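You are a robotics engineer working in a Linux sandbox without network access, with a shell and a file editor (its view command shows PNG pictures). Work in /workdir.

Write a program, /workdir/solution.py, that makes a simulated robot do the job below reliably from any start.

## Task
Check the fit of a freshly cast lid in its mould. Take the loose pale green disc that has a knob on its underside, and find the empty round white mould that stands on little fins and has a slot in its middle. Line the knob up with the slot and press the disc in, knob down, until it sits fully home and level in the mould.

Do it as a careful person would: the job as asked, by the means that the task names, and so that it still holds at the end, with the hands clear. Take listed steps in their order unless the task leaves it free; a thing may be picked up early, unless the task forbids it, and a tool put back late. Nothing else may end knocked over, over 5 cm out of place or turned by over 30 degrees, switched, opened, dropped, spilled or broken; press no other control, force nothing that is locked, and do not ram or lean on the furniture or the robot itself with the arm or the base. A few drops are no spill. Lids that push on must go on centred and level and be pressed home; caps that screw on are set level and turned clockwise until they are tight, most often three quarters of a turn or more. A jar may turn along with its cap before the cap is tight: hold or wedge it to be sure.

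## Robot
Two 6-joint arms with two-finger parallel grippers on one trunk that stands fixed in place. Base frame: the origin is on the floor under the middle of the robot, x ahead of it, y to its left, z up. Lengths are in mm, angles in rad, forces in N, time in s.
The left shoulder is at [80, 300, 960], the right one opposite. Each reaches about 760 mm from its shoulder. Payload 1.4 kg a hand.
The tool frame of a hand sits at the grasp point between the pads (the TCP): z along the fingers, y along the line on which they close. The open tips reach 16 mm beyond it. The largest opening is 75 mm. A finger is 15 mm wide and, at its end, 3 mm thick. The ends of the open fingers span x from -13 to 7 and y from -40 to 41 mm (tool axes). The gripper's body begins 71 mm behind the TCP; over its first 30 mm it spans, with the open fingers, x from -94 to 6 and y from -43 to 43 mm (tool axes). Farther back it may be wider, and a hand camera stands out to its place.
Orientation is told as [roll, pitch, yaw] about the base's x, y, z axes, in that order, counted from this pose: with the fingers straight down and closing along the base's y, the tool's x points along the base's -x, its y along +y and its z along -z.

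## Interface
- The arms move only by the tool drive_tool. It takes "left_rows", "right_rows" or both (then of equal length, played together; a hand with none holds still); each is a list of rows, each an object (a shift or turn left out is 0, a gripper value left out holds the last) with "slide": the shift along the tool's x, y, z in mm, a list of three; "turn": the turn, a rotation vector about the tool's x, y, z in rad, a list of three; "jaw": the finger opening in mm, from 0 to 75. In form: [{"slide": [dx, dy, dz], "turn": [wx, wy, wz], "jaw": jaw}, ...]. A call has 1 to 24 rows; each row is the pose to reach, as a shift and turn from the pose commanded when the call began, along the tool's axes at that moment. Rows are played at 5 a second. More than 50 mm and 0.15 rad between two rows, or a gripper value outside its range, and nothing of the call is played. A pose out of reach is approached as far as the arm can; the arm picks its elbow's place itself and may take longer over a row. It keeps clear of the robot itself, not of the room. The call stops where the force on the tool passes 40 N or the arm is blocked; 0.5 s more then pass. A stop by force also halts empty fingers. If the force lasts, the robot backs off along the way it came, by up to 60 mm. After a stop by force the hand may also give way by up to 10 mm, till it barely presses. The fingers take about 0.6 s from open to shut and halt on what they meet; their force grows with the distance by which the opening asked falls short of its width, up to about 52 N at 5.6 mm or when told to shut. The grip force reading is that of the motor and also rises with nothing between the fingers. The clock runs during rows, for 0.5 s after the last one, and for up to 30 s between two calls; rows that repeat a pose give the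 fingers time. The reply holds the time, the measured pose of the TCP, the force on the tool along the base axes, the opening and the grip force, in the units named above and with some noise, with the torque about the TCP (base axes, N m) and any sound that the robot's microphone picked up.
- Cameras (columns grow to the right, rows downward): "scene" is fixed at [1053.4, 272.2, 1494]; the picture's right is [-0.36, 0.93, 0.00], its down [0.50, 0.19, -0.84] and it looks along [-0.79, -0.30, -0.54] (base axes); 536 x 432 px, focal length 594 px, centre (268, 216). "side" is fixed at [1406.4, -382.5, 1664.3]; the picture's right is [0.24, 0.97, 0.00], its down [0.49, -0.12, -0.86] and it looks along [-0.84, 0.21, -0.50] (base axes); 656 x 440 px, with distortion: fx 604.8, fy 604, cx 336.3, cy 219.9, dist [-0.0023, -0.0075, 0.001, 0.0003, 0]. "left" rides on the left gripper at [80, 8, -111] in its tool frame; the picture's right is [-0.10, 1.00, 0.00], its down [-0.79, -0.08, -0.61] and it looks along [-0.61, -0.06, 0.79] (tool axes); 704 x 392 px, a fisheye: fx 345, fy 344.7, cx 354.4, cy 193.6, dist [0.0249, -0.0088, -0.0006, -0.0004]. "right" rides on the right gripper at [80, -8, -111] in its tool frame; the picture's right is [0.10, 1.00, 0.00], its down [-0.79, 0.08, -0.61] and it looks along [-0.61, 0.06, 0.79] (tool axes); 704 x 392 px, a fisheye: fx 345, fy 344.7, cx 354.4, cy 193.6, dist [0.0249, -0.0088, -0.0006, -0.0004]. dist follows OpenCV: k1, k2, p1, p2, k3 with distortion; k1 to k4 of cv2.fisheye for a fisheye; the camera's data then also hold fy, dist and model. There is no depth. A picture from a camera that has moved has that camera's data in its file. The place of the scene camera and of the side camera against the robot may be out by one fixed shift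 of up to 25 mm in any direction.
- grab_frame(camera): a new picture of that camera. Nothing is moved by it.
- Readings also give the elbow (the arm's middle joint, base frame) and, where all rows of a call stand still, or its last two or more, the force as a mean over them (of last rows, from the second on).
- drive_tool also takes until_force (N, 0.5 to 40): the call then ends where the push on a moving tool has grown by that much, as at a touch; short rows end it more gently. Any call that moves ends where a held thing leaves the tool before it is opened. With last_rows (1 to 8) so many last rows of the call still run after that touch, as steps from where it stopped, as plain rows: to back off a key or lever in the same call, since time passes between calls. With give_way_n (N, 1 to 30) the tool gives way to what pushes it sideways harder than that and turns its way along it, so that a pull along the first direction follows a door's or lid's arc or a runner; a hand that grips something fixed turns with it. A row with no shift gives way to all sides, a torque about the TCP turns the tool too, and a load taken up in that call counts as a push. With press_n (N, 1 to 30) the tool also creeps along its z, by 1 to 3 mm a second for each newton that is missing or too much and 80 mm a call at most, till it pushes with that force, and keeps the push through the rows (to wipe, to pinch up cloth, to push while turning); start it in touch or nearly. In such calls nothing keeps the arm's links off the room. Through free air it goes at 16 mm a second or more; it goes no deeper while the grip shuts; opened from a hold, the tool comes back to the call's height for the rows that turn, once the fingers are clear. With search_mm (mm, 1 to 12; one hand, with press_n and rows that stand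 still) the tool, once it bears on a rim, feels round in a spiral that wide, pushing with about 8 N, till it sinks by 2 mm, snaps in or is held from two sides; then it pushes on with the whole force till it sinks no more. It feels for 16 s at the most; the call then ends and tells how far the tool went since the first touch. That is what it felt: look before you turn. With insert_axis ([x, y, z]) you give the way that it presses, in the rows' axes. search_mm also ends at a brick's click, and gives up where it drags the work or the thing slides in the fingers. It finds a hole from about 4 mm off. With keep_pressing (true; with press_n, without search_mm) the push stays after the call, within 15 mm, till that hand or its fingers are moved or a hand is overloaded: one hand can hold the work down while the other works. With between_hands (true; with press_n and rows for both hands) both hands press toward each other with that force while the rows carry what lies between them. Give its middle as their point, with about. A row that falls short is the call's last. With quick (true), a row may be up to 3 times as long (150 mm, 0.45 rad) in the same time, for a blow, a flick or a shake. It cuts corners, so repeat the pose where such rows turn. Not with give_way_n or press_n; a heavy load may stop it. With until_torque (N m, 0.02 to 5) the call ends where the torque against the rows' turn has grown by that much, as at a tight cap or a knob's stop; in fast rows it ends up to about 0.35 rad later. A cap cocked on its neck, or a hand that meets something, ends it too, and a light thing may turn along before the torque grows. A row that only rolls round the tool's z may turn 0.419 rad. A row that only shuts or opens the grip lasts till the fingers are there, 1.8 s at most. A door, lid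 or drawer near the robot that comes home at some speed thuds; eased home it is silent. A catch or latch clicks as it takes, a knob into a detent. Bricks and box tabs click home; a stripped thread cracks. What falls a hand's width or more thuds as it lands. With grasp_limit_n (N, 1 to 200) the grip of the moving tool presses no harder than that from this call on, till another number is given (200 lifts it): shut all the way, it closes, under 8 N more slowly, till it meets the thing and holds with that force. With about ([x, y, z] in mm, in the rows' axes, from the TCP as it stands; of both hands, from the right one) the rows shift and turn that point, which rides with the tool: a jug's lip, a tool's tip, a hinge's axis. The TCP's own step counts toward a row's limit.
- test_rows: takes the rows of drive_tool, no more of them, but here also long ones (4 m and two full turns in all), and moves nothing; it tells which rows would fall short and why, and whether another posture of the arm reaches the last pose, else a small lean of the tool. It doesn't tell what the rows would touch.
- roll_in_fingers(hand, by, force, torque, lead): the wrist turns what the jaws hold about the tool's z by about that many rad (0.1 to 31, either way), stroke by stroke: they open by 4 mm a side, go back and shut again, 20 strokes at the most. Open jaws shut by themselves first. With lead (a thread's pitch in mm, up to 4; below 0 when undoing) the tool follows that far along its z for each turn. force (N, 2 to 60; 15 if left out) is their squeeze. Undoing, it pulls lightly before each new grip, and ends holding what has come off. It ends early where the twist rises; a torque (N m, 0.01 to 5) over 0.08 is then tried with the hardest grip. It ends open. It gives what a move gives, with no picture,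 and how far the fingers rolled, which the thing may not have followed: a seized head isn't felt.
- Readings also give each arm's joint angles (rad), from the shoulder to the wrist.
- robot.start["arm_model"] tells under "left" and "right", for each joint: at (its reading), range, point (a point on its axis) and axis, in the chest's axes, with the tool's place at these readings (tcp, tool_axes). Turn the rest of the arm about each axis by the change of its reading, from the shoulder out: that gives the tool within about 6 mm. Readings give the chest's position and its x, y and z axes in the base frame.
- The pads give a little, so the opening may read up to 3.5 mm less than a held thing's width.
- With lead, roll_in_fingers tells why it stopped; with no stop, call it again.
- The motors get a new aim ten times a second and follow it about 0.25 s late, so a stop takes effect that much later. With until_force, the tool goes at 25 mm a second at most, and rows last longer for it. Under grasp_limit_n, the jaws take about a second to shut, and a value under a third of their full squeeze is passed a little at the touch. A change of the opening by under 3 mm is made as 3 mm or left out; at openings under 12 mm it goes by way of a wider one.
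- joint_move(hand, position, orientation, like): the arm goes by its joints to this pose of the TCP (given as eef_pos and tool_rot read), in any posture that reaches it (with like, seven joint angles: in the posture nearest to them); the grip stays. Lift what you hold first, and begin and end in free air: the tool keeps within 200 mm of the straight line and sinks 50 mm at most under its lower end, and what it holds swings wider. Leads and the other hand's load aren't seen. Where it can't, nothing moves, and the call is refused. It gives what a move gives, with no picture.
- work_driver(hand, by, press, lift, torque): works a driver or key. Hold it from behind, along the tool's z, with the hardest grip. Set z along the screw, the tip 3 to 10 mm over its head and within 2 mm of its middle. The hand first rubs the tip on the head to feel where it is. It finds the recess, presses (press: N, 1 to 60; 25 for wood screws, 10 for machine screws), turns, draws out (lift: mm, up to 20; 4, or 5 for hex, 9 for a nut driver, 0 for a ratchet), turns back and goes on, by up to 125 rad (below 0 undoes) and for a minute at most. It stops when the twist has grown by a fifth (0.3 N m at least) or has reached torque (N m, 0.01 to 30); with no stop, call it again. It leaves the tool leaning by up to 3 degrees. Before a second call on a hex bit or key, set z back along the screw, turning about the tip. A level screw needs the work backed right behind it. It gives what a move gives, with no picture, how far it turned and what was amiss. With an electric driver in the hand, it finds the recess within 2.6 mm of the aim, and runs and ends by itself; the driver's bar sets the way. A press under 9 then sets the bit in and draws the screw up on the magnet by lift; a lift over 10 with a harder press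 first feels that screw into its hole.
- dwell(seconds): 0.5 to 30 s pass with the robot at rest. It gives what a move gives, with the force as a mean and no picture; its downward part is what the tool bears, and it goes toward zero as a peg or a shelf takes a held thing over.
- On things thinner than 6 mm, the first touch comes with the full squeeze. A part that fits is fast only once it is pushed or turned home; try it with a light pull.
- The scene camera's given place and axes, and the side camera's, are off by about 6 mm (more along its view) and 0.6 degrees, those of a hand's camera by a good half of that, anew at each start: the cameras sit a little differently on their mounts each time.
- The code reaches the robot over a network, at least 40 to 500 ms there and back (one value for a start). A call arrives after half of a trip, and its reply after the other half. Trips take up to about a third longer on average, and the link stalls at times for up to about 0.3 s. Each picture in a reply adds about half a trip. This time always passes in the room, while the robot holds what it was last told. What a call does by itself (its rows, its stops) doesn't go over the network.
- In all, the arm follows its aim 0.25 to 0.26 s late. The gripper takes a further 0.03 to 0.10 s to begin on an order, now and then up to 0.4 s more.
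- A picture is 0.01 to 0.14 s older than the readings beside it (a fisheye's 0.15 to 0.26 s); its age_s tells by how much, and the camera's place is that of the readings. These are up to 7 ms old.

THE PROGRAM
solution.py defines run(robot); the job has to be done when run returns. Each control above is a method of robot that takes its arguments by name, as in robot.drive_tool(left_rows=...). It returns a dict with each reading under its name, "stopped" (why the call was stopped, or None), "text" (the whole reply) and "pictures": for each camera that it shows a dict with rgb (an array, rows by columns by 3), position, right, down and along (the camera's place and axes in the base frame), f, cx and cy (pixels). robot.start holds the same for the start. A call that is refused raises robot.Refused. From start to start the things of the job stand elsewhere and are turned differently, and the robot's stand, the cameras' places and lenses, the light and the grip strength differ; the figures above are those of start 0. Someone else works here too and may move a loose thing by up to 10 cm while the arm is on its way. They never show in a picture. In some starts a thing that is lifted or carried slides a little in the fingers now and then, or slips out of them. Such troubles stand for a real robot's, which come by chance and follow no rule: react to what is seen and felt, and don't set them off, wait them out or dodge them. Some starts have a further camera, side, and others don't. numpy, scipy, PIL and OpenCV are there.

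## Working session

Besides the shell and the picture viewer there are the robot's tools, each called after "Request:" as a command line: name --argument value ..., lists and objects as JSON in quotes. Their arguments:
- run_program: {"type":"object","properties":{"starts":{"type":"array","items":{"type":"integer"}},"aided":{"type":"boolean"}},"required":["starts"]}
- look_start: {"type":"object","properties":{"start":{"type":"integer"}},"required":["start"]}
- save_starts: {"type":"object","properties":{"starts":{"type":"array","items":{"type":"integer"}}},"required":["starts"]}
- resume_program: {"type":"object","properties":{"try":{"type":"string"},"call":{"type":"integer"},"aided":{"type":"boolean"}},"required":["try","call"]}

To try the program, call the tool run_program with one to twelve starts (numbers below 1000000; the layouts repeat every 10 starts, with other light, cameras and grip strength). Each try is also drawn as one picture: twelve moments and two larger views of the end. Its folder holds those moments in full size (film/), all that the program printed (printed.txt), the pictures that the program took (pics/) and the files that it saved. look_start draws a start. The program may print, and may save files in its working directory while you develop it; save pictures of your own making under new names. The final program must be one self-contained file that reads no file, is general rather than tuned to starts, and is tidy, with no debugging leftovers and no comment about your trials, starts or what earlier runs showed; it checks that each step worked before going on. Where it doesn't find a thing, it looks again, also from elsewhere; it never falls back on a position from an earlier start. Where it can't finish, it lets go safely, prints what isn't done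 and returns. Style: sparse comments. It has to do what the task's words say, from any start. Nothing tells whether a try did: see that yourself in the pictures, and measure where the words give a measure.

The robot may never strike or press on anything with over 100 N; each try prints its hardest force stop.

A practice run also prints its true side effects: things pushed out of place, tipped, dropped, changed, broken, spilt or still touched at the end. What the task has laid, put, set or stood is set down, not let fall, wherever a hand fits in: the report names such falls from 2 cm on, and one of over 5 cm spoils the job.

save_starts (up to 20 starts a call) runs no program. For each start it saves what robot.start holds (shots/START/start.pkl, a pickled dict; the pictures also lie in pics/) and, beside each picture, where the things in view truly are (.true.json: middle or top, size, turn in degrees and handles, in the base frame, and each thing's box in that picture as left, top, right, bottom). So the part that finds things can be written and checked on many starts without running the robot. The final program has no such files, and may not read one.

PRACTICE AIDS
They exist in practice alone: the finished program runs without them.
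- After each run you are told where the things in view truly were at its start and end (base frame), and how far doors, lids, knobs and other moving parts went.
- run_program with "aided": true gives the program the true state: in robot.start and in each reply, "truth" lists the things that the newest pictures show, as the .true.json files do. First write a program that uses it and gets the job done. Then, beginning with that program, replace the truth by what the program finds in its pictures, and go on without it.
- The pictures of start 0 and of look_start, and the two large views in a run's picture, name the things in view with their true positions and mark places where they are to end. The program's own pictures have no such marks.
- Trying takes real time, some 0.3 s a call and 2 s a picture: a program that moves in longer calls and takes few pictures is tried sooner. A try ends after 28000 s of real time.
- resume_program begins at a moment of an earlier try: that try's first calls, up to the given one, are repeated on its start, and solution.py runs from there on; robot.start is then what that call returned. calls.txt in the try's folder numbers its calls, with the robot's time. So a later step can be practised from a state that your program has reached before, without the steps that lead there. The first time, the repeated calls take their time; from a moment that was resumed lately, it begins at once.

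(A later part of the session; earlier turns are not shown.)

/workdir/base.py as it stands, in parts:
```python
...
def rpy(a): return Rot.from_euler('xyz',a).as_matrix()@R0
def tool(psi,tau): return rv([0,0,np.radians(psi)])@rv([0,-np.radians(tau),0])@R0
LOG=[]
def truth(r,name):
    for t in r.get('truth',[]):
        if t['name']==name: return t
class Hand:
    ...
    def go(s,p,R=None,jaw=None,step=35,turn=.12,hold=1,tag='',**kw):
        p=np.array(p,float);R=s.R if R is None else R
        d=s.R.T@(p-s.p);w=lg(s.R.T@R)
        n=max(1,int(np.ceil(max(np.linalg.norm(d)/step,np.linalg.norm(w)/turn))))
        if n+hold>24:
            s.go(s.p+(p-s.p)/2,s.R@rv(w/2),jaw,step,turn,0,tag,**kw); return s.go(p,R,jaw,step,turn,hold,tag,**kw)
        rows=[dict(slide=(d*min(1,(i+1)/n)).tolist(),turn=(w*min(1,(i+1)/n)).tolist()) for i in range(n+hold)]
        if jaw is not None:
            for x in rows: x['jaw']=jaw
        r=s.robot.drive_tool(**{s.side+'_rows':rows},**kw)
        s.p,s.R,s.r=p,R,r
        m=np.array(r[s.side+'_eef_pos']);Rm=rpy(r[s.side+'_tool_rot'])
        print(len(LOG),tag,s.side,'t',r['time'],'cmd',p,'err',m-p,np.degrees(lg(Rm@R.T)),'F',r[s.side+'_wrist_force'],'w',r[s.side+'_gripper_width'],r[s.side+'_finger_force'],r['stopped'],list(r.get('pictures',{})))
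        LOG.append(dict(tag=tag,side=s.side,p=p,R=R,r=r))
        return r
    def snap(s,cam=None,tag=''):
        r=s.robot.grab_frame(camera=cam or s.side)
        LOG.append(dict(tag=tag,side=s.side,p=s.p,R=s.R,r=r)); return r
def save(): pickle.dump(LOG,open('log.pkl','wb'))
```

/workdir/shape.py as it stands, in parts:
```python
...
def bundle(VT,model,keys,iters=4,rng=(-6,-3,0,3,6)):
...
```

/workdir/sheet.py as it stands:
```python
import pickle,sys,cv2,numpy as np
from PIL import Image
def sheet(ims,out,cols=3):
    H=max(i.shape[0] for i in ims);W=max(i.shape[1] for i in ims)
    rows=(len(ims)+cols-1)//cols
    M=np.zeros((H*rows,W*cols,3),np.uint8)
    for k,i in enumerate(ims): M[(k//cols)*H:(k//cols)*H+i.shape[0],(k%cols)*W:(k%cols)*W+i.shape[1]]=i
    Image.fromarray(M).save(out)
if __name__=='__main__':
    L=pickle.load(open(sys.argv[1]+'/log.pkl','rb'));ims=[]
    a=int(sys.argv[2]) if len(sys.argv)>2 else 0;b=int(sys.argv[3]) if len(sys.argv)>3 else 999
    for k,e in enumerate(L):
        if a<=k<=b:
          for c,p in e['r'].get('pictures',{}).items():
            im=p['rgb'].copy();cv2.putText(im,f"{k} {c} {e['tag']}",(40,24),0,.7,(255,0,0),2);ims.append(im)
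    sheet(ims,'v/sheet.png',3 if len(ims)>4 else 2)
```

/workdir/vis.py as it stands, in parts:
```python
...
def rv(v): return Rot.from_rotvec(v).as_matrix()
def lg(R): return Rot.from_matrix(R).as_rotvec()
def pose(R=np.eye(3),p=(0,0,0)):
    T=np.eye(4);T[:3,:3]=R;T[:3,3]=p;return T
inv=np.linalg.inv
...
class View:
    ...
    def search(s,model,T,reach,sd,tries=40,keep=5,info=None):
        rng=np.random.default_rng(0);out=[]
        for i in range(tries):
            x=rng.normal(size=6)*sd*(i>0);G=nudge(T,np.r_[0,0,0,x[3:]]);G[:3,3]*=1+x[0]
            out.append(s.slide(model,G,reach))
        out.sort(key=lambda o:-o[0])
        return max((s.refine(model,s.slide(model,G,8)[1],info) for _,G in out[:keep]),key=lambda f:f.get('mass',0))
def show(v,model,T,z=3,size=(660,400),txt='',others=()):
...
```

View /workdir/v/a.png

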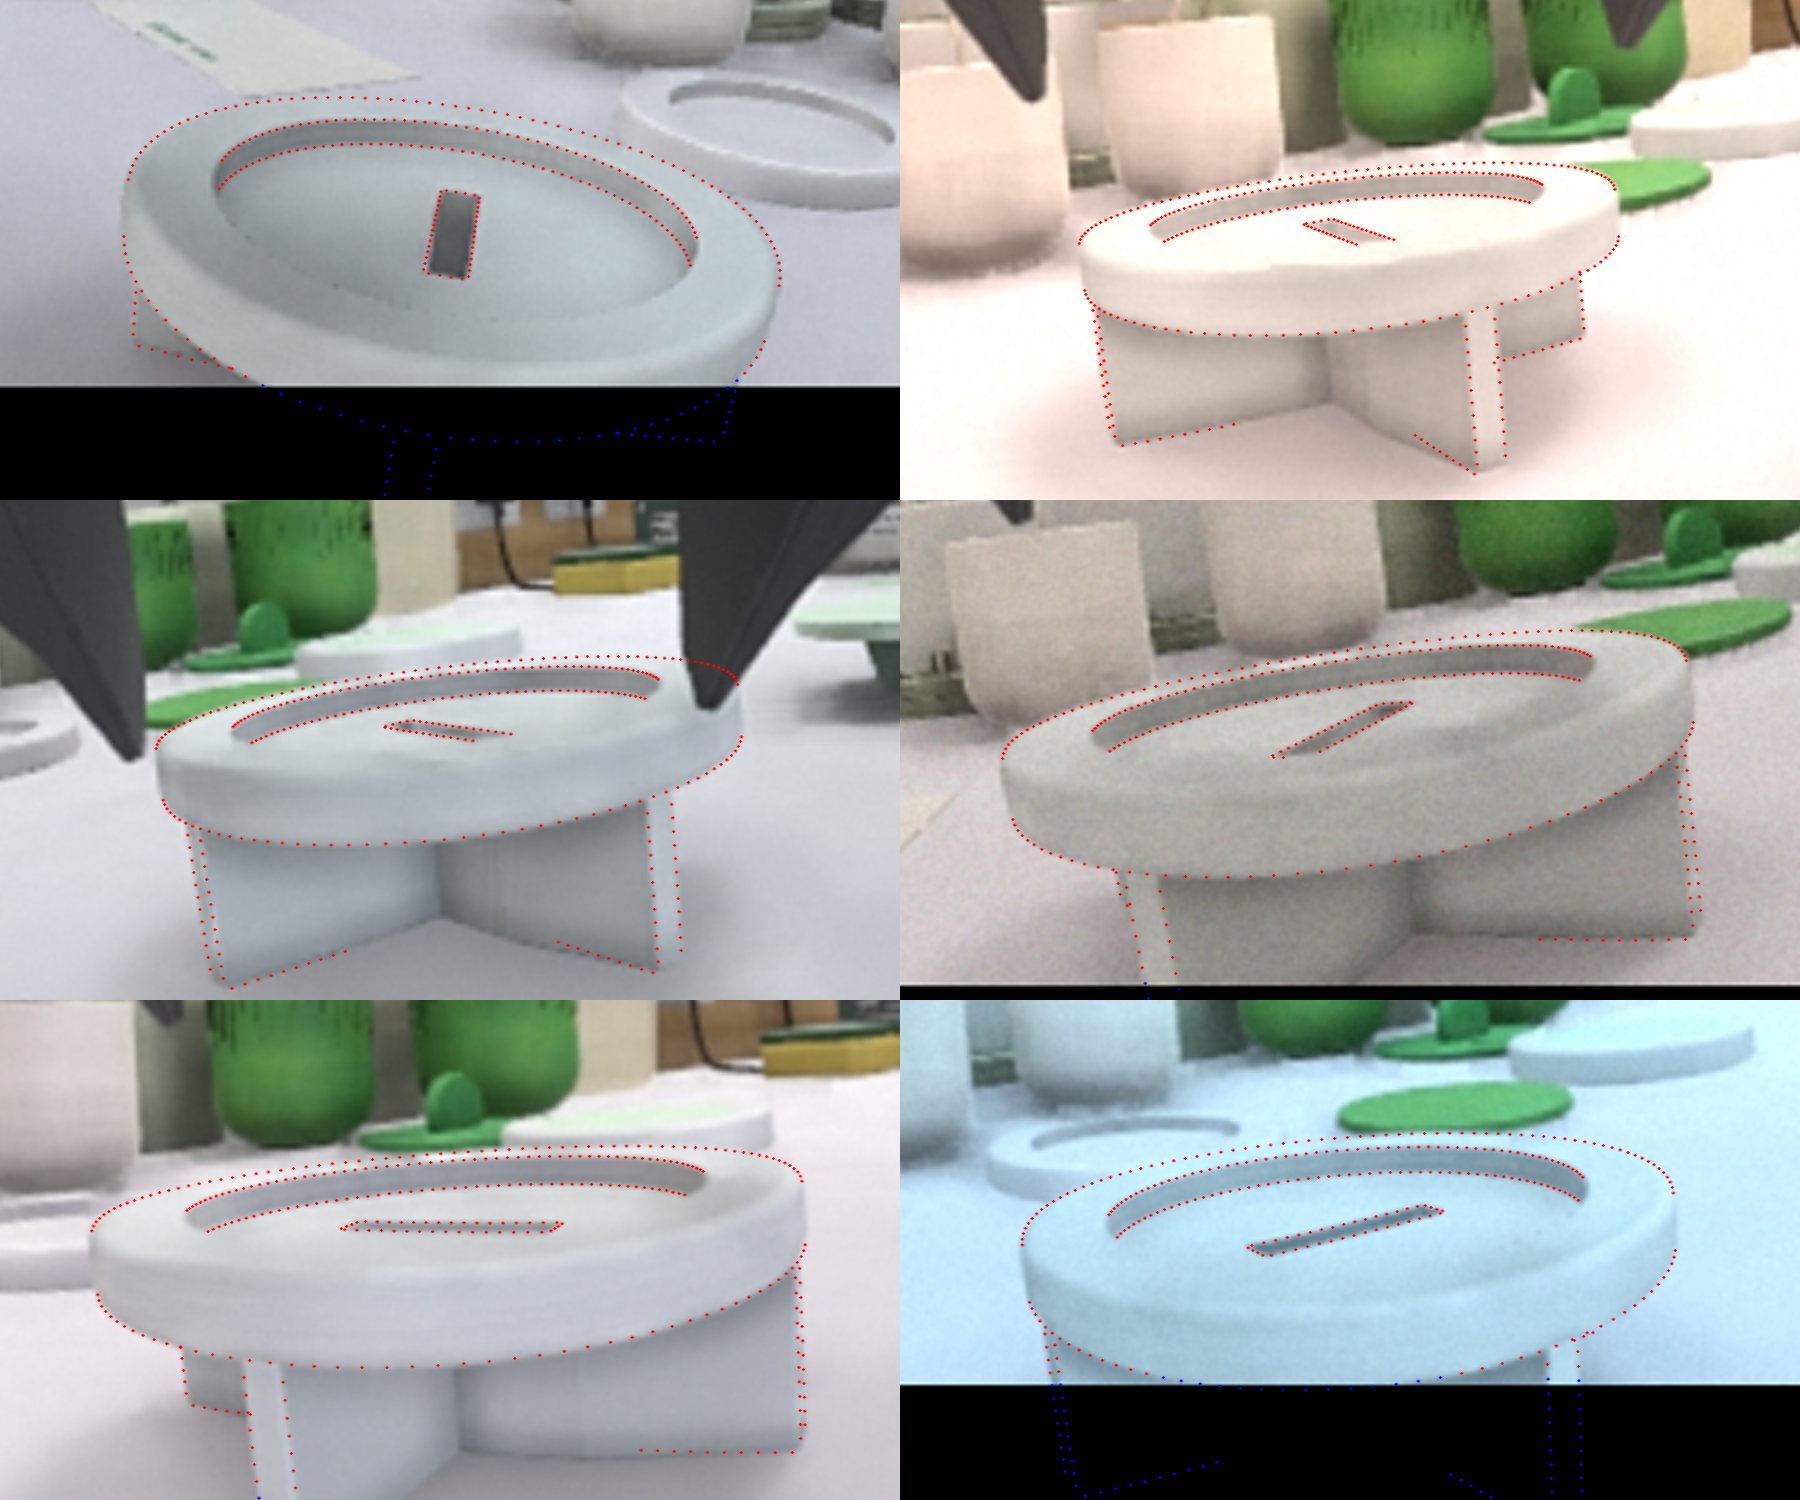

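```bash
cd /workdir; sed -i "s/^S=dict.*/S=dict(Ri=35.74,Ro=48.,dep=4.69,rho=.9,h=9.54,sl=15.68,sw=3.09,fr=47.14,fw=2.4,H=35.16,R=34.5,t=4.5,ka=14.,kb=21.5,kw=2.5,kp=2.)/" vis.py; cat > t3.py <<'E'
from shape import *
import pickle,time
from base import truth
from sheet import sheet
ims=[];VT=[]
for run,ks in [('002_start0',[3]),('003_start4',[3,5,7,9,11,13,15]),('003_start8',[3,5,7,9,11,13,15]),('003_start13',[5,7,9,11,13,15,17])]:
    L=pickle.load(open(f'runs/{run}/log.pkl','rb'))
    for k in ks:
        v=View(list(L[k]['r']['pictures'].values())[0]);M=truth(L[k]['r'],'knobbed disc casting')
        W=pose(rv(Z*np.radians(M['yaw']+90)),np.array(M['centre'])+[0,0,13]);T=inv(v.T)@W
        t=time.time();f=v.search(disc,T,70,np.array([.04,0,0,.06,.06,.05]),tries=80,keep=10,info=np.diag([1e-3]*3+[30,30,300]))
        E=W@inv(f['T'])
        print(run,k,'%.2f %.2f'%(f['score'],time.time()-t),E[:3,3]-v.T[:3,3],np.degrees(lg(E[:3,:3]@v.T[:3,:3].T)))
        VT.append([v,f['T']])
bundle(VT,disc,['t','ka','kb','kw','kp'],6,rng=(-4,0,4))
sheet([show(v,disc,T,3.2,(490,260)) for v,T in VT],'v/a.png',4)
E
python3 t3.py | sed 's/np.float64//g'
```

```text
002_start0 3 0.62 0.51 [ 4.26  4.07 -8.01] [-1.37 -3.78  2.27]
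003_start4 3 0.50 0.53 [ 3.94 10.01 -1.54] [-5.53  3.88 -5.83]
003_start4 5 0.71 0.55 [10.1   4.46 -3.43] [-7.    2.21 -1.87]
003_start4 7 0.69 0.53 [ 13.32 -19.36  -3.74] [-8.18  2.77  3.07]
003_start4 9 0.72 0.55 [12.7   0.6  -2.56] [-5.09  0.96  1.51]
003_start4 11 0.61 0.55 [10.56  3.34 -5.6 ] [-4.65  0.45  0.33]
003_start4 13 0.80 0.55 [-0.12 -0.51 -7.03] [-6.3   1.34 -3.3 ]
003_start4 15 0.76 0.56 [ 12.51 -19.09  -3.27] [-8.43  3.15  2.47]
003_start8 3 0.64 0.54 [ 2.63 -1.81  1.95] [-1.12 -0.72  1.23]
003_start8 5 0.76 0.59 [ 0.96 -0.95  3.34] [-1.19 -0.67  0.57]
003_start8 7 0.75 0.60 [-0.54 -5.2   3.02] [-1.5  -0.47  1.33]
003_start8 9 0.69 0.61 [0.53 0.36 4.87] [-1.15 -0.83  0.75]
003_start8 11 0.73 0.60 [ 1.51 -1.53  5.06] [-1.22 -0.78  1.17]
003_start8 13 0.80 0.58 [3.73 1.05 3.14] [-1.24 -0.81  0.16]
003_start8 15 0.78 0.58 [-1.03 -3.51  3.67] [-1.37 -0.3   0.85]
003_start13 5 0.61 0.57 [  6.68 -11.64   1.1 ] [-3.85  2.65  4.16]
003_start13 7 0.75 0.58 [  6.98 -12.53   0.92] [-4.09  2.59  4.33]
003_start13 9 0.68 0.57 [  1.97 -11.71   2.4 ] [-4.62  4.58  3.2 ]
003_start13 11 0.76 0.56 [ 4.77 -4.56  1.17] [-2.8   0.95  2.74]
003_start13 13 0.66 0.55 [ 5.86 -4.12 -3.13] [-2.35 -0.13  2.83]
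003_start13 15 0.74 0.55 [ -1.6  -12.27  -3.8 ] [-3.9   1.33  2.65]
003_start13 17 0.69 0.55 [  0.51 -10.59   1.04] [-4.81  4.45  2.59]
0 0.703 0.436 {'t': (4.61), 'ka': (14.03), 'kb': (21.24), 'kw': (2.5), 'kp': (2.03)}
1 0.701 0.429 {'t': (4.59), 'ka': (13.98), 'kb': (21.27), 'kw': (2.5), 'kp': (2.04)}
2 0.707 0.425 {'t': (4.61), 'ka': (13.92), 'kb': (21.26), 'kw': (2.52), 'kp': (2.04)}
3 0.706 0.423 {'t': (4.61), 'ka': (13.91), 'kb': (21.25), 'kw': (2.52), 'kp': (2.04)}
4 0.707 0.422 {'t': (4.61), 'ka': (13.91), 'kb': (21.26), 'kw': (2.53), 'kp': (2.05)}
5 0.706 0.423 {'t': (4.61), 'ka': (13.9), 'kb': (21.26), 'kw': (2.52), 'kp': (2.04)}
```

View /workdir/v/a.png

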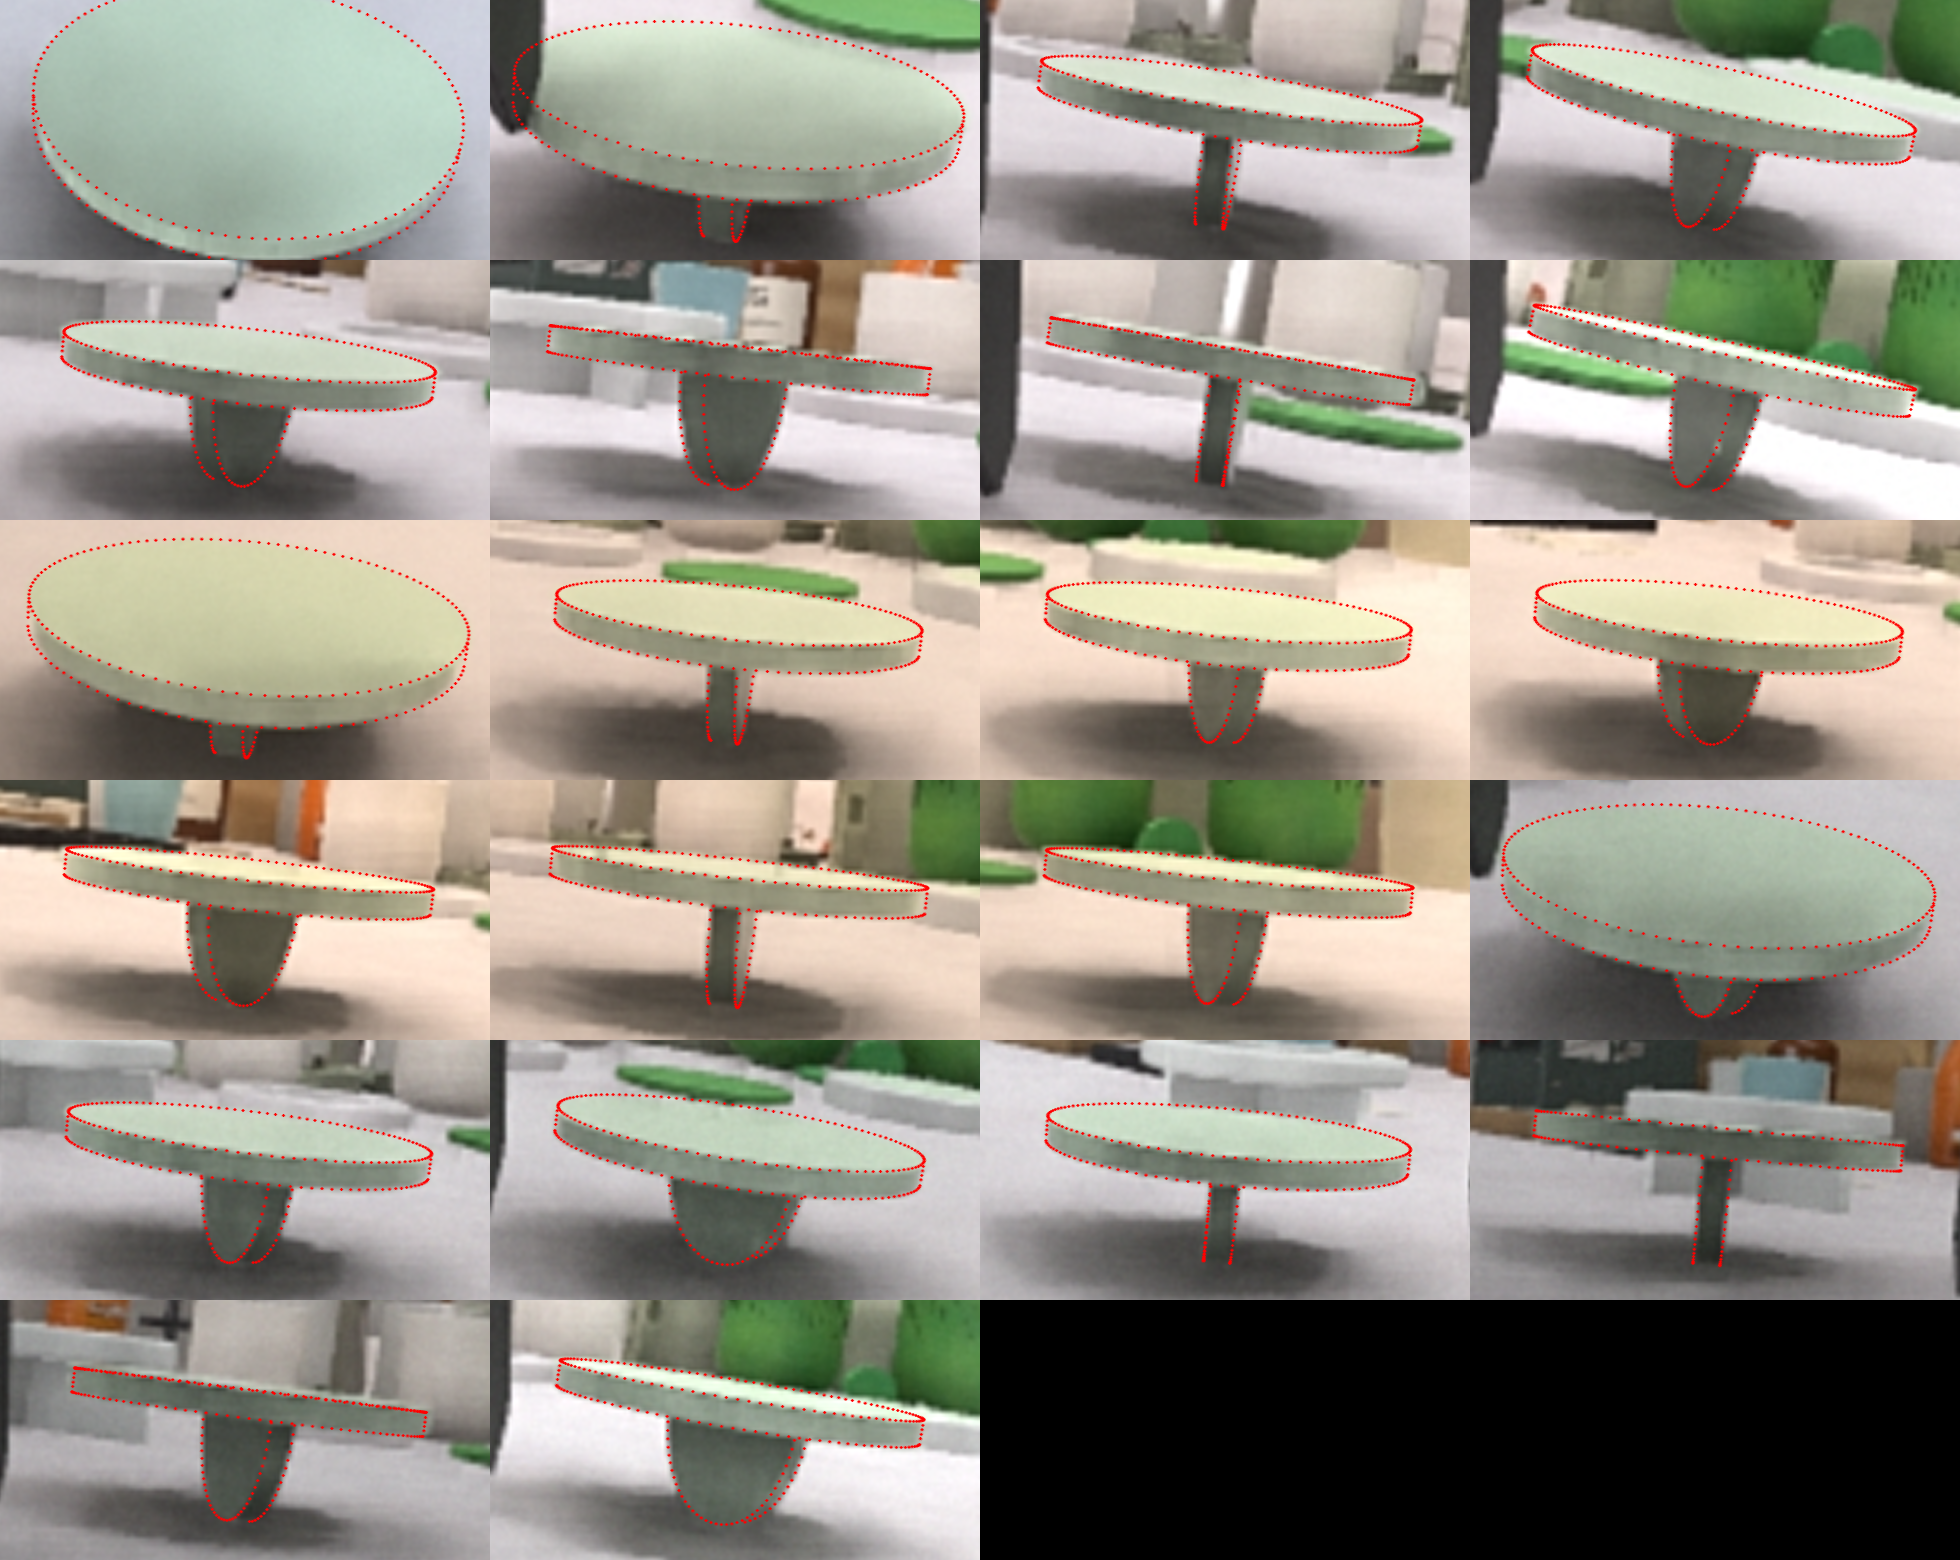

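```bash
cd /workdir; python3 -c "
from base import *
from sheet import sheet
ims=[]
L=pickle.load(open('runs/002_start0/log.pkl','rb'))
src=[pickle.load(open('shots/0/start.pkl','rb'))['pictures']['left']['rgb'],pickle.load(open('shots/4/start.pkl','rb'))['pictures']['right']['rgb'],L[24]['r']['pictures']['right']['rgb'],L[26]['r']['pictures']['right']['rgb']]
for im in src:
  z=3;M=np.array([[z,0,480-z*354],[0,z,300-z*225]],float)
  o=cv2.warpAffine(im,M,(960,600),flags=cv2.INTER_CUBIC).astype(float)
  ims.append(np.clip((o-20)/110*255,0,255).astype(np.uint8))
sheet(ims,'v/a.png',2)
from vis import View,pose,inv
for s in range(0,20,4):
  d=pickle.load(open(f'shots/{s}/start.pkl','rb'))
  for c in ['left','right']:
    v=View(d['pictures'][c]);X=inv(pose(rpy(d[c+'_tool_rot']),d[c+'_eef_pos']))@v.T
    print(s,c,X[:3,3],X[:3,:3].T.ravel().round(3).tolist(),v.f,v.c,v.k.tolist())
"
```

```text
0 left [  80.67    7.15 -110.61] [-0.096, 0.995, 0.0, -0.787, -0.076, -0.613, -0.61, -0.059, 0.79] [345.  344.7] [354.4 193.6] [0.0249, -0.0088, -0.0006, -0.0004]
0 right [  81.17   -8.   -110.95] [0.099, 0.995, 0.001, -0.786, 0.078, -0.613, -0.61, 0.06, 0.79] [345.  344.7] [354.4 193.6] [0.0249, -0.0088, -0.0006, -0.0004]
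4 left [  79.98    7.73 -110.72] [-0.096, 0.995, -0.001, -0.787, -0.077, -0.612, -0.61, -0.058, 0.791] [345.  344.7] [354.4 193.6] [0.0249, -0.0088, -0.0006, -0.0004]
4 right [  81.09   -8.44 -111.11] [0.098, 0.995, -0.002, -0.787, 0.076, -0.613, -0.609, 0.062, 0.79] [345.  344.7] [354.4 193.6] [0.0249, -0.0088, -0.0006, -0.0004]
8 left [  80.71    7.7  -110.49] [-0.097, 0.995, -0.0, -0.786, -0.077, -0.613, -0.61, -0.06, 0.79] [345.  344.7] [354.4 193.6] [0.0249, -0.0088, -0.0006, -0.0004]
8 right [  81.09   -6.89 -110.79] [0.097, 0.995, 0.002, -0.785, 0.078, -0.614, -0.612, 0.058, 0.789] [345.  344.7] [354.4 193.6] [0.0249, -0.0088, -0.0006, -0.0004]
12 left [  80.08    8.37 -110.68] [-0.098, 0.995, -0.0, -0.788, -0.078, -0.611, -0.608, -0.06, 0.792] [345.  344.7] [354.4 193.6] [0.0249, -0.0088, -0.0006, -0.0004]
12 right [  80.14   -8.41 -111.02] [0.097, 0.995, 0.001, -0.787, 0.077, -0.611, -0.609, 0.059, 0.791] [345.  344.7] [354.4 193.6] [0.0249, -0.0088, -0.0006, -0.0004]
16 left [  80.27    8.44 -110.5 ] [-0.098, 0.995, 0.001, -0.787, -0.077, -0.612, -0.609, -0.061, 0.791] [345.  344.7] [354.4 193.6] [0.0249, -0.0088, -0.0006, -0.0004]
16 right [  80.34   -8.51 -110.97] [0.098, 0.995, 0.0, -0.787, 0.077, -0.612, -0.609, 0.06, 0.791] [345.  344.7] [354.4 193.6] [0.0249, -0.0088, -0.0006, -0.0004]
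```

View /workdir/v/a.png

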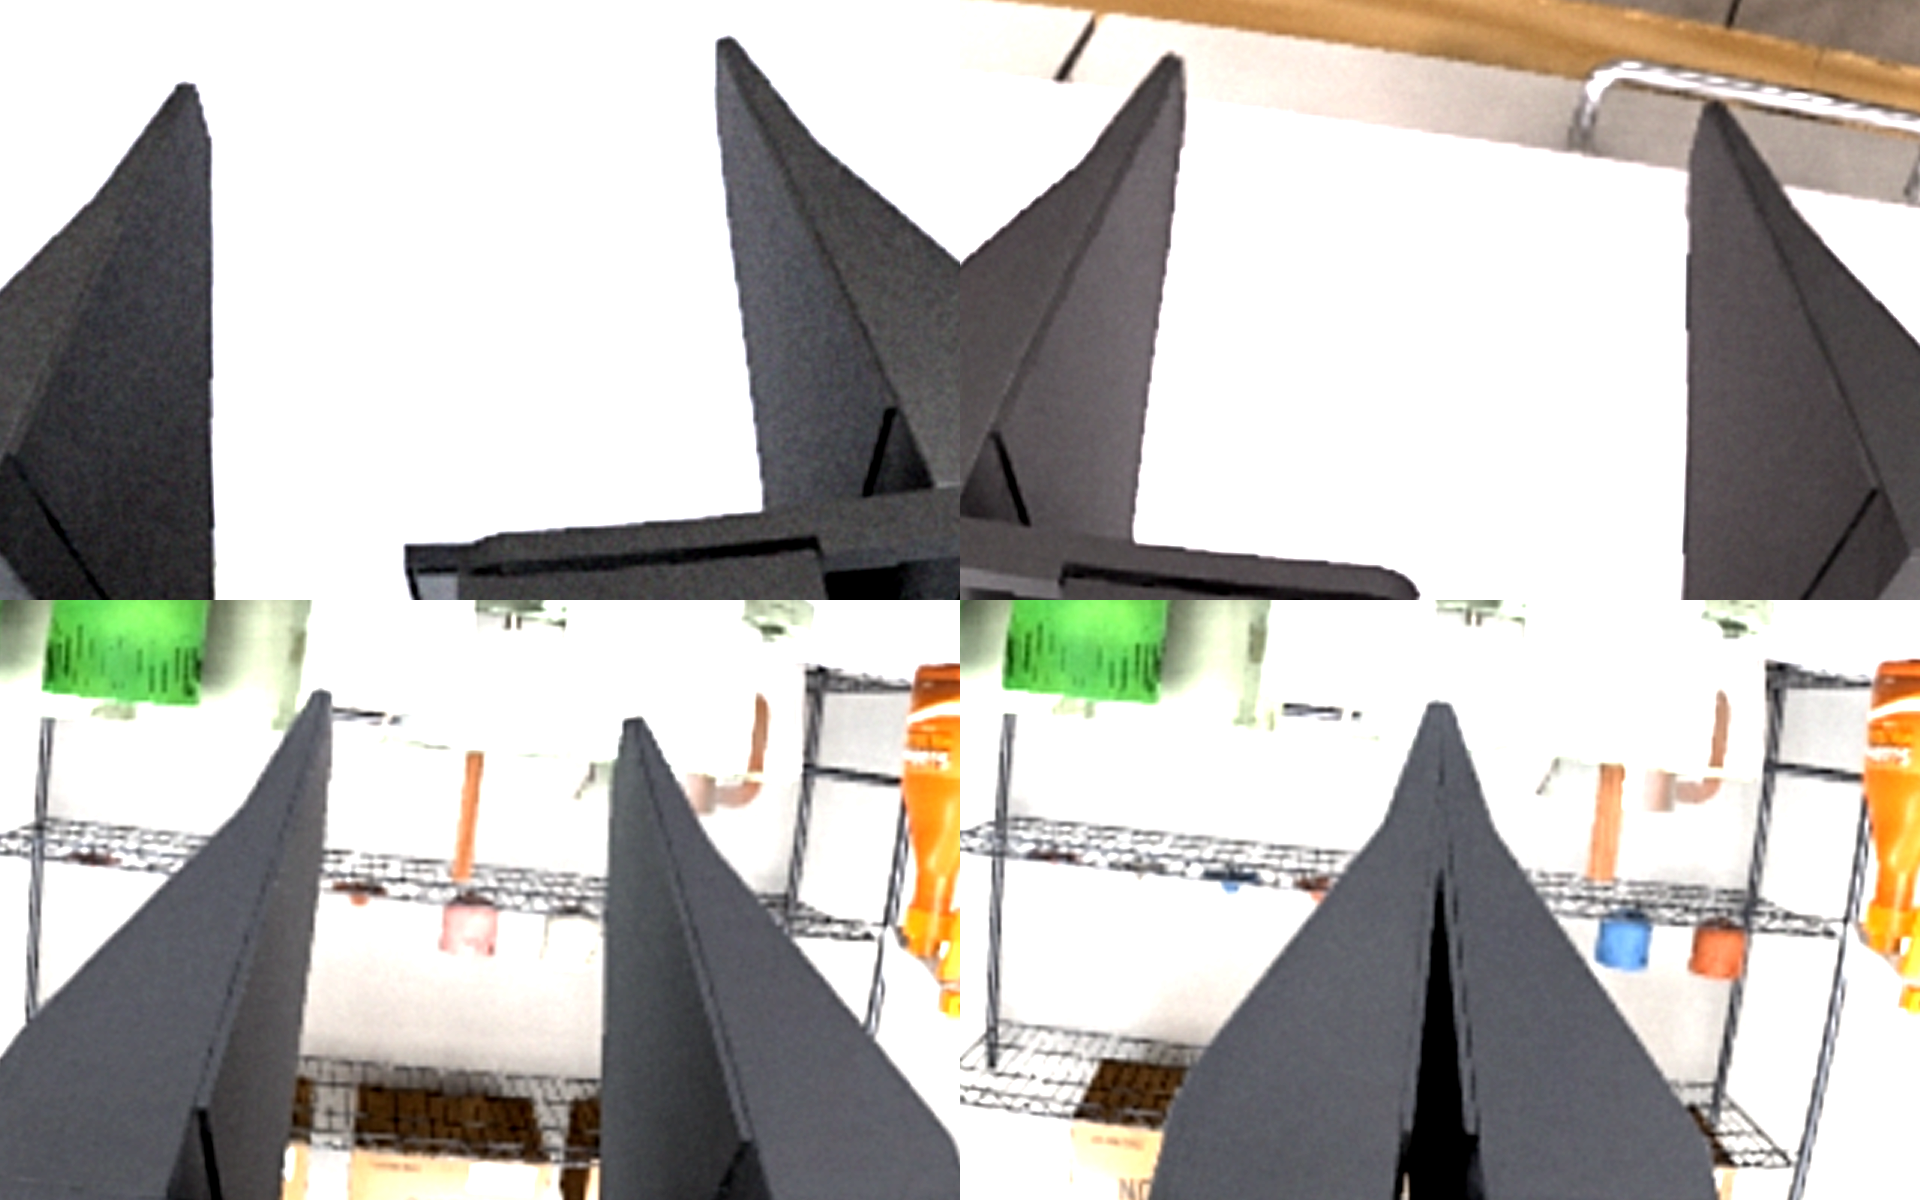

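```bash
cd /workdir; sed -i 's/^        print(len(LOG),tag/        0 and print(len(LOG),tag/' base.py; cat > e3.py <<'E'
def run(robot):
    M=truth(robot.start,'mould knob small')
    m=np.array(M['top'])+[0,0,5]
    h=Hand(robot,'right');g=Hand(robot,'left')
    def az(hh,p): return np.degrees(np.arctan2(p[1]-(300 if hh.side=='left' else -300),p[0]-60))
    U=lambda a:np.array([np.cos(np.radians(a)),np.sin(np.radians(a)),0])
    try:
        for hh in (h,g):
            if hh.p[2]<1000: hh.go([hh.p[0]-30,hh.p[1],1020],tool(0,15))
        for hh,y in ((h,-330),(g,300)):
            hh.go([480,y,1030],tool(0,0))
            for j in (50,25,8,69,75):
                hh.go(hh.p,jaw=j,hold=3);hh.snap(tag='jaw')
        h.go([330,-330,1030],tool(0,25))
        a=az(g,m)
        for da,tau,back,up,roll in [(0,20,150,120,0),(30,30,120,100,0),(-30,30,120,100,0),(-40,45,80,70,0),(0,45,80,70,.3),(40,45,80,70,0),(0,45,80,70,-.3),(0,30,90,70,0),(0,55,60,70,0),(0,50,20,60,0)]:
            g.go(m-U(a+da)*back+[0,0,up],tool(a+da,tau)@rv([0,0,roll]),hold=2);g.snap(tag='far')
        for ax in (2,1,0):
            for s in (1,-1):
                for i in range(9):
                    g.go(g.p+np.eye(3)[ax]*s*(1.5 if ax==2 else .8),hold=1,tag='step')
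                    if i%2==0: g.snap(tag='step')
        for t in (1,2,4,8):
            r=robot.dwell(seconds=t);LOG.append(dict(tag='dwell',side='left',p=g.p,R=g.R,r=r))
    finally: save()
E
cat base.py e3.py > solution.py
```

```text
(no output)
```

Request:
run_program --starts '[4,8,16]' --aided true

```text
start 4: the program ran to its end; ended at 167 s after 131 calls; force stops 0; side effects: none; picture: runs/004_start4/film.png
truly, at the start (base frame, mm): knobbed disc casting middle [544.0, -61.0, 913.0], turned -62.0 degrees; mould knob small top [593.0, 141.0, 930.0], turned -90.0 degrees; small finned lid mould middle [593.0, 141.0, 917.0], turned -90.0 degrees; mould drawer middle [553.0, 290.0, 775.0], slid to 0.0 (shut 0.0, open 360.0); thank-you card middle [655.0, 275.0, 900.0], turned -96.0 degrees; ink pad middle [649.0, 405.0, 907.0], turned -90.0 degrees; vibrator switch middle [625.0, -570.0, 929.0], turned to -0.0 degrees (shut 0.0, open 50.0); vibration dial middle [627.0, -622.0, 934.0], turned to 0.0 degrees (shut 0.0, open 120.0); finishing drawer middle [553.0, -290.0, 775.0], slid to 0.0 (shut 0.0, open 360.0); ink pad lid middle [722.0, 405.0, 903.0], turned to 180.0 degrees (shut 0.0, open 180.0)
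truly, at the end (base frame, mm): knobbed disc casting middle [544.0, -61.0, 913.0], turned -62.0 degrees; mould knob small top [593.0, 141.0, 930.0], turned -90.0 degrees; small finned lid mould middle [593.0, 141.0, 917.0], turned -90.0 degrees; thank-you card middle [655.0, 275.0, 900.0], turned -96.0 degrees; mould drawer middle [553.0, 290.0, 775.0], slid to 0.0 (shut 0.0, open 360.0); small flat lid mould middle [723.0, 120.0, 905.0], turned -90.0 degrees; flat pot lid middle [718.0, 5.0, 903.0], turned -90.0 degrees; ink pad middle [649.0, 405.0, 907.0], turned -90.0 degrees; small candle middle [788.0, 197.0, 933.0], turned 10.0 degrees; ink pad lid middle [722.0, 405.0, 903.0], turned to 180.0 degrees (shut 0.0, open 180.0); flat disc casting middle [752.0, -109.0, 912.0], turned -90.0 degrees; large flat lid mould middle [752.0, -109.0, 907.0], turned -90.0 degrees; large candle middle [871.0, 96.0, 937.0], turned -75.0 degrees
truly, parts that move: mould drawer slides from 0 (shut) to 360 (open) mm: 0 at the start, 0 to 0 on the way, 0 at the end; vibrator switch turns from 0 (shut) to 50 (open) degrees: -0 at the start, -0 to -0 on the way, -0 at the end; vibration dial turns from 0 (shut) to 120 (open) degrees: 0 at the start, 0 to 0 on the way, 0 at the end; finishing drawer slides from 0 (shut) to 360 (open) mm: 0 at the start, 0 to 0 on the way, 0 at the end; ink pad lid turns from 0 (shut) to 180 (open) degrees: 180 at the start, 180 to 180 on the way, 180 at the end; vibrating plate slides from -2 (shut) to 5 (open) mm: 0 at the start, 0 to 0 on the way, 0 at the end

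start 8: the program ran to its end; ended at 116 s after 131 calls; force stops 0; side effects: none; picture: runs/004_start8/film.png
truly, at the start (base frame, mm): knobbed disc casting middle [481.0, -140.0, 913.0], turned 106.0 degrees; mould knob small top [444.0, 51.0, 930.0], turned 73.0 degrees; small finned lid mould middle [444.0, 51.0, 917.0], turned 73.0 degrees; mould drawer middle [553.0, 240.0, 775.0], slid to 0.0 (shut 0.0, open 360.0); ink pad middle [649.0, 355.0, 907.0], turned -90.0 degrees; thank-you card middle [655.0, 225.0, 900.0], turned -96.0 degrees; ink pad lid middle [722.0, 355.0, 903.0], turned to 180.0 degrees (shut 0.0, open 180.0); finishing drawer middle [553.0, -340.0, 775.0], slid to 0.0 (shut 0.0, open 360.0); gift box lid middle [675.0, 510.0, 910.0], turned -87.0 degrees; vibrator switch middle [625.0, -620.0, 929.0], turned to -0.0 degrees (shut 0.0, open 50.0)
truly, at the end (base frame, mm): knobbed disc casting middle [481.0, -140.0, 913.0], turned 106.0 degrees; mould knob small top [444.0, 51.0, 930.0], turned 73.0 degrees; small finned lid mould middle [444.0, 51.0, 917.0], turned 73.0 degrees; mould drawer middle [553.0, 240.0, 775.0], slid to 0.0 (shut 0.0, open 360.0); thank-you card middle [655.0, 225.0, 900.0], turned -96.0 degrees; small flat lid mould middle [723.0, 70.0, 905.0], turned -90.0 degrees; flat pot lid middle [718.0, -45.0, 903.0], turned -90.0 degrees; ink pad middle [649.0, 355.0, 907.0], turned -90.0 degrees; small candle middle [788.0, 147.0, 933.0], turned 10.0 degrees
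truly, parts that move: mould drawer slides from 0 (shut) to 360 (open) mm: 0 at the start, 0 to 0 on the way, 0 at the end; ink pad lid turns from 0 (shut) to 180 (open) degrees: 180 at the start, 180 to 180 on the way, 180 at the end; finishing drawer slides from 0 (shut) to 360 (open) mm: 0 at the start, 0 to 0 on the way, 0 at the end; vibrator switch turns from 0 (shut) to 50 (open) degrees: -0 at the start, -0 to -0 on the way, -0 at the end; vibration dial turns from 0 (shut) to 120 (open) degrees: 0 at the start, 0 to 0 on the way, 0 at the end

start 16: the program ran to its end; ended at 117 s after 133 calls; force stops 0; side effects: none; picture: runs/004_start16/film.png
truly, at the start (base frame, mm): knobbed disc casting middle [498.0, -103.0, 913.0], turned -79.0 degrees; mould knob small top [598.0, 243.0, 930.0], turned -132.0 degrees; small finned lid mould middle [598.0, 243.0, 917.0], turned -132.0 degrees; mould drawer middle [603.0, 390.0, 775.0], slid to 0.0 (shut 0.0, open 360.0); finishing drawer middle [603.0, -190.0, 775.0], slid to 0.0 (shut 0.0, open 360.0); thank-you card middle [705.0, 375.0, 900.0], turned -96.0 degrees; vibrator switch middle [675.0, -470.0, 929.0], turned to -0.0 degrees (shut 0.0, open 50.0); vibration dial middle [677.0, -522.0, 934.0], turned to 0.0 degrees (shut 0.0, open 120.0); ink pad middle [699.0, 505.0, 907.0], turned -90.0 degrees
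truly, at the end (base frame, mm): knobbed disc casting middle [498.0, -103.0, 913.0], turned -79.0 degrees; mould knob small top [598.0, 243.0, 930.0], turned -132.0 degrees; small finned lid mould middle [598.0, 243.0, 917.0], turned -132.0 degrees; thank-you card middle [705.0, 375.0, 900.0], turned -96.0 degrees; small flat lid mould middle [773.0, 220.0, 905.0], turned -90.0 degrees; mould drawer middle [603.0, 390.0, 775.0], slid to 0.0 (shut 0.0, open 360.0); flat pot lid middle [768.0, 105.0, 903.0], turned -90.0 degrees; ink pad middle [699.0, 505.0, 907.0], turned -90.0 degrees; small candle middle [838.0, 297.0, 933.0], turned 10.0 degrees; ink pad lid middle [772.0, 505.0, 903.0], turned to 180.0 degrees (shut 0.0, open 180.0); flat disc casting middle [802.0, -9.0, 912.0], turned -90.0 degrees; large flat lid mould middle [802.0, -9.0, 907.0], turned -90.0 degrees; large candle middle [921.0, 196.0, 937.0], turned -75.0 degrees; finishing drawer middle [603.0, -190.0, 775.0], slid to 0.0 (shut 0.0, open 360.0); wick bar middle [945.0, 334.0, 987.0], turned -91.0 degrees; wooden wick middle [945.0, 334.0, 984.0], turned -91.0 degrees
truly, parts that move: mould drawer slides from 0 (shut) to 360 (open) mm: 0 at the start, 0 to 0 on the way, 0 at the end; finishing drawer slides from 0 (shut) to 360 (open) mm: 0 at the start, 0 to 0 on the way, 0 at the end; vibrator switch turns from 0 (shut) to 50 (open) degrees: -0 at the start, -0 to -0 on the way, -0 at the end; vibration dial turns from 0 (shut) to 120 (open) degrees: 0 at the start, 0 to 0 on the way, 0 at the end; vibrating plate slides from -2 (shut) to 5 (open) mm: 0 at the start, 0 to 0 on the way, 0 at the end; ink pad lid turns from 0 (shut) to 180 (open) degrees: 180 at the start, 180 to 180 on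 the way, 180 at the end; fourth pin of the small stand slides from -10 (shut) to 15 (open) mm: 0 at the start, 0 to 0 on the way, 0 at the end
```

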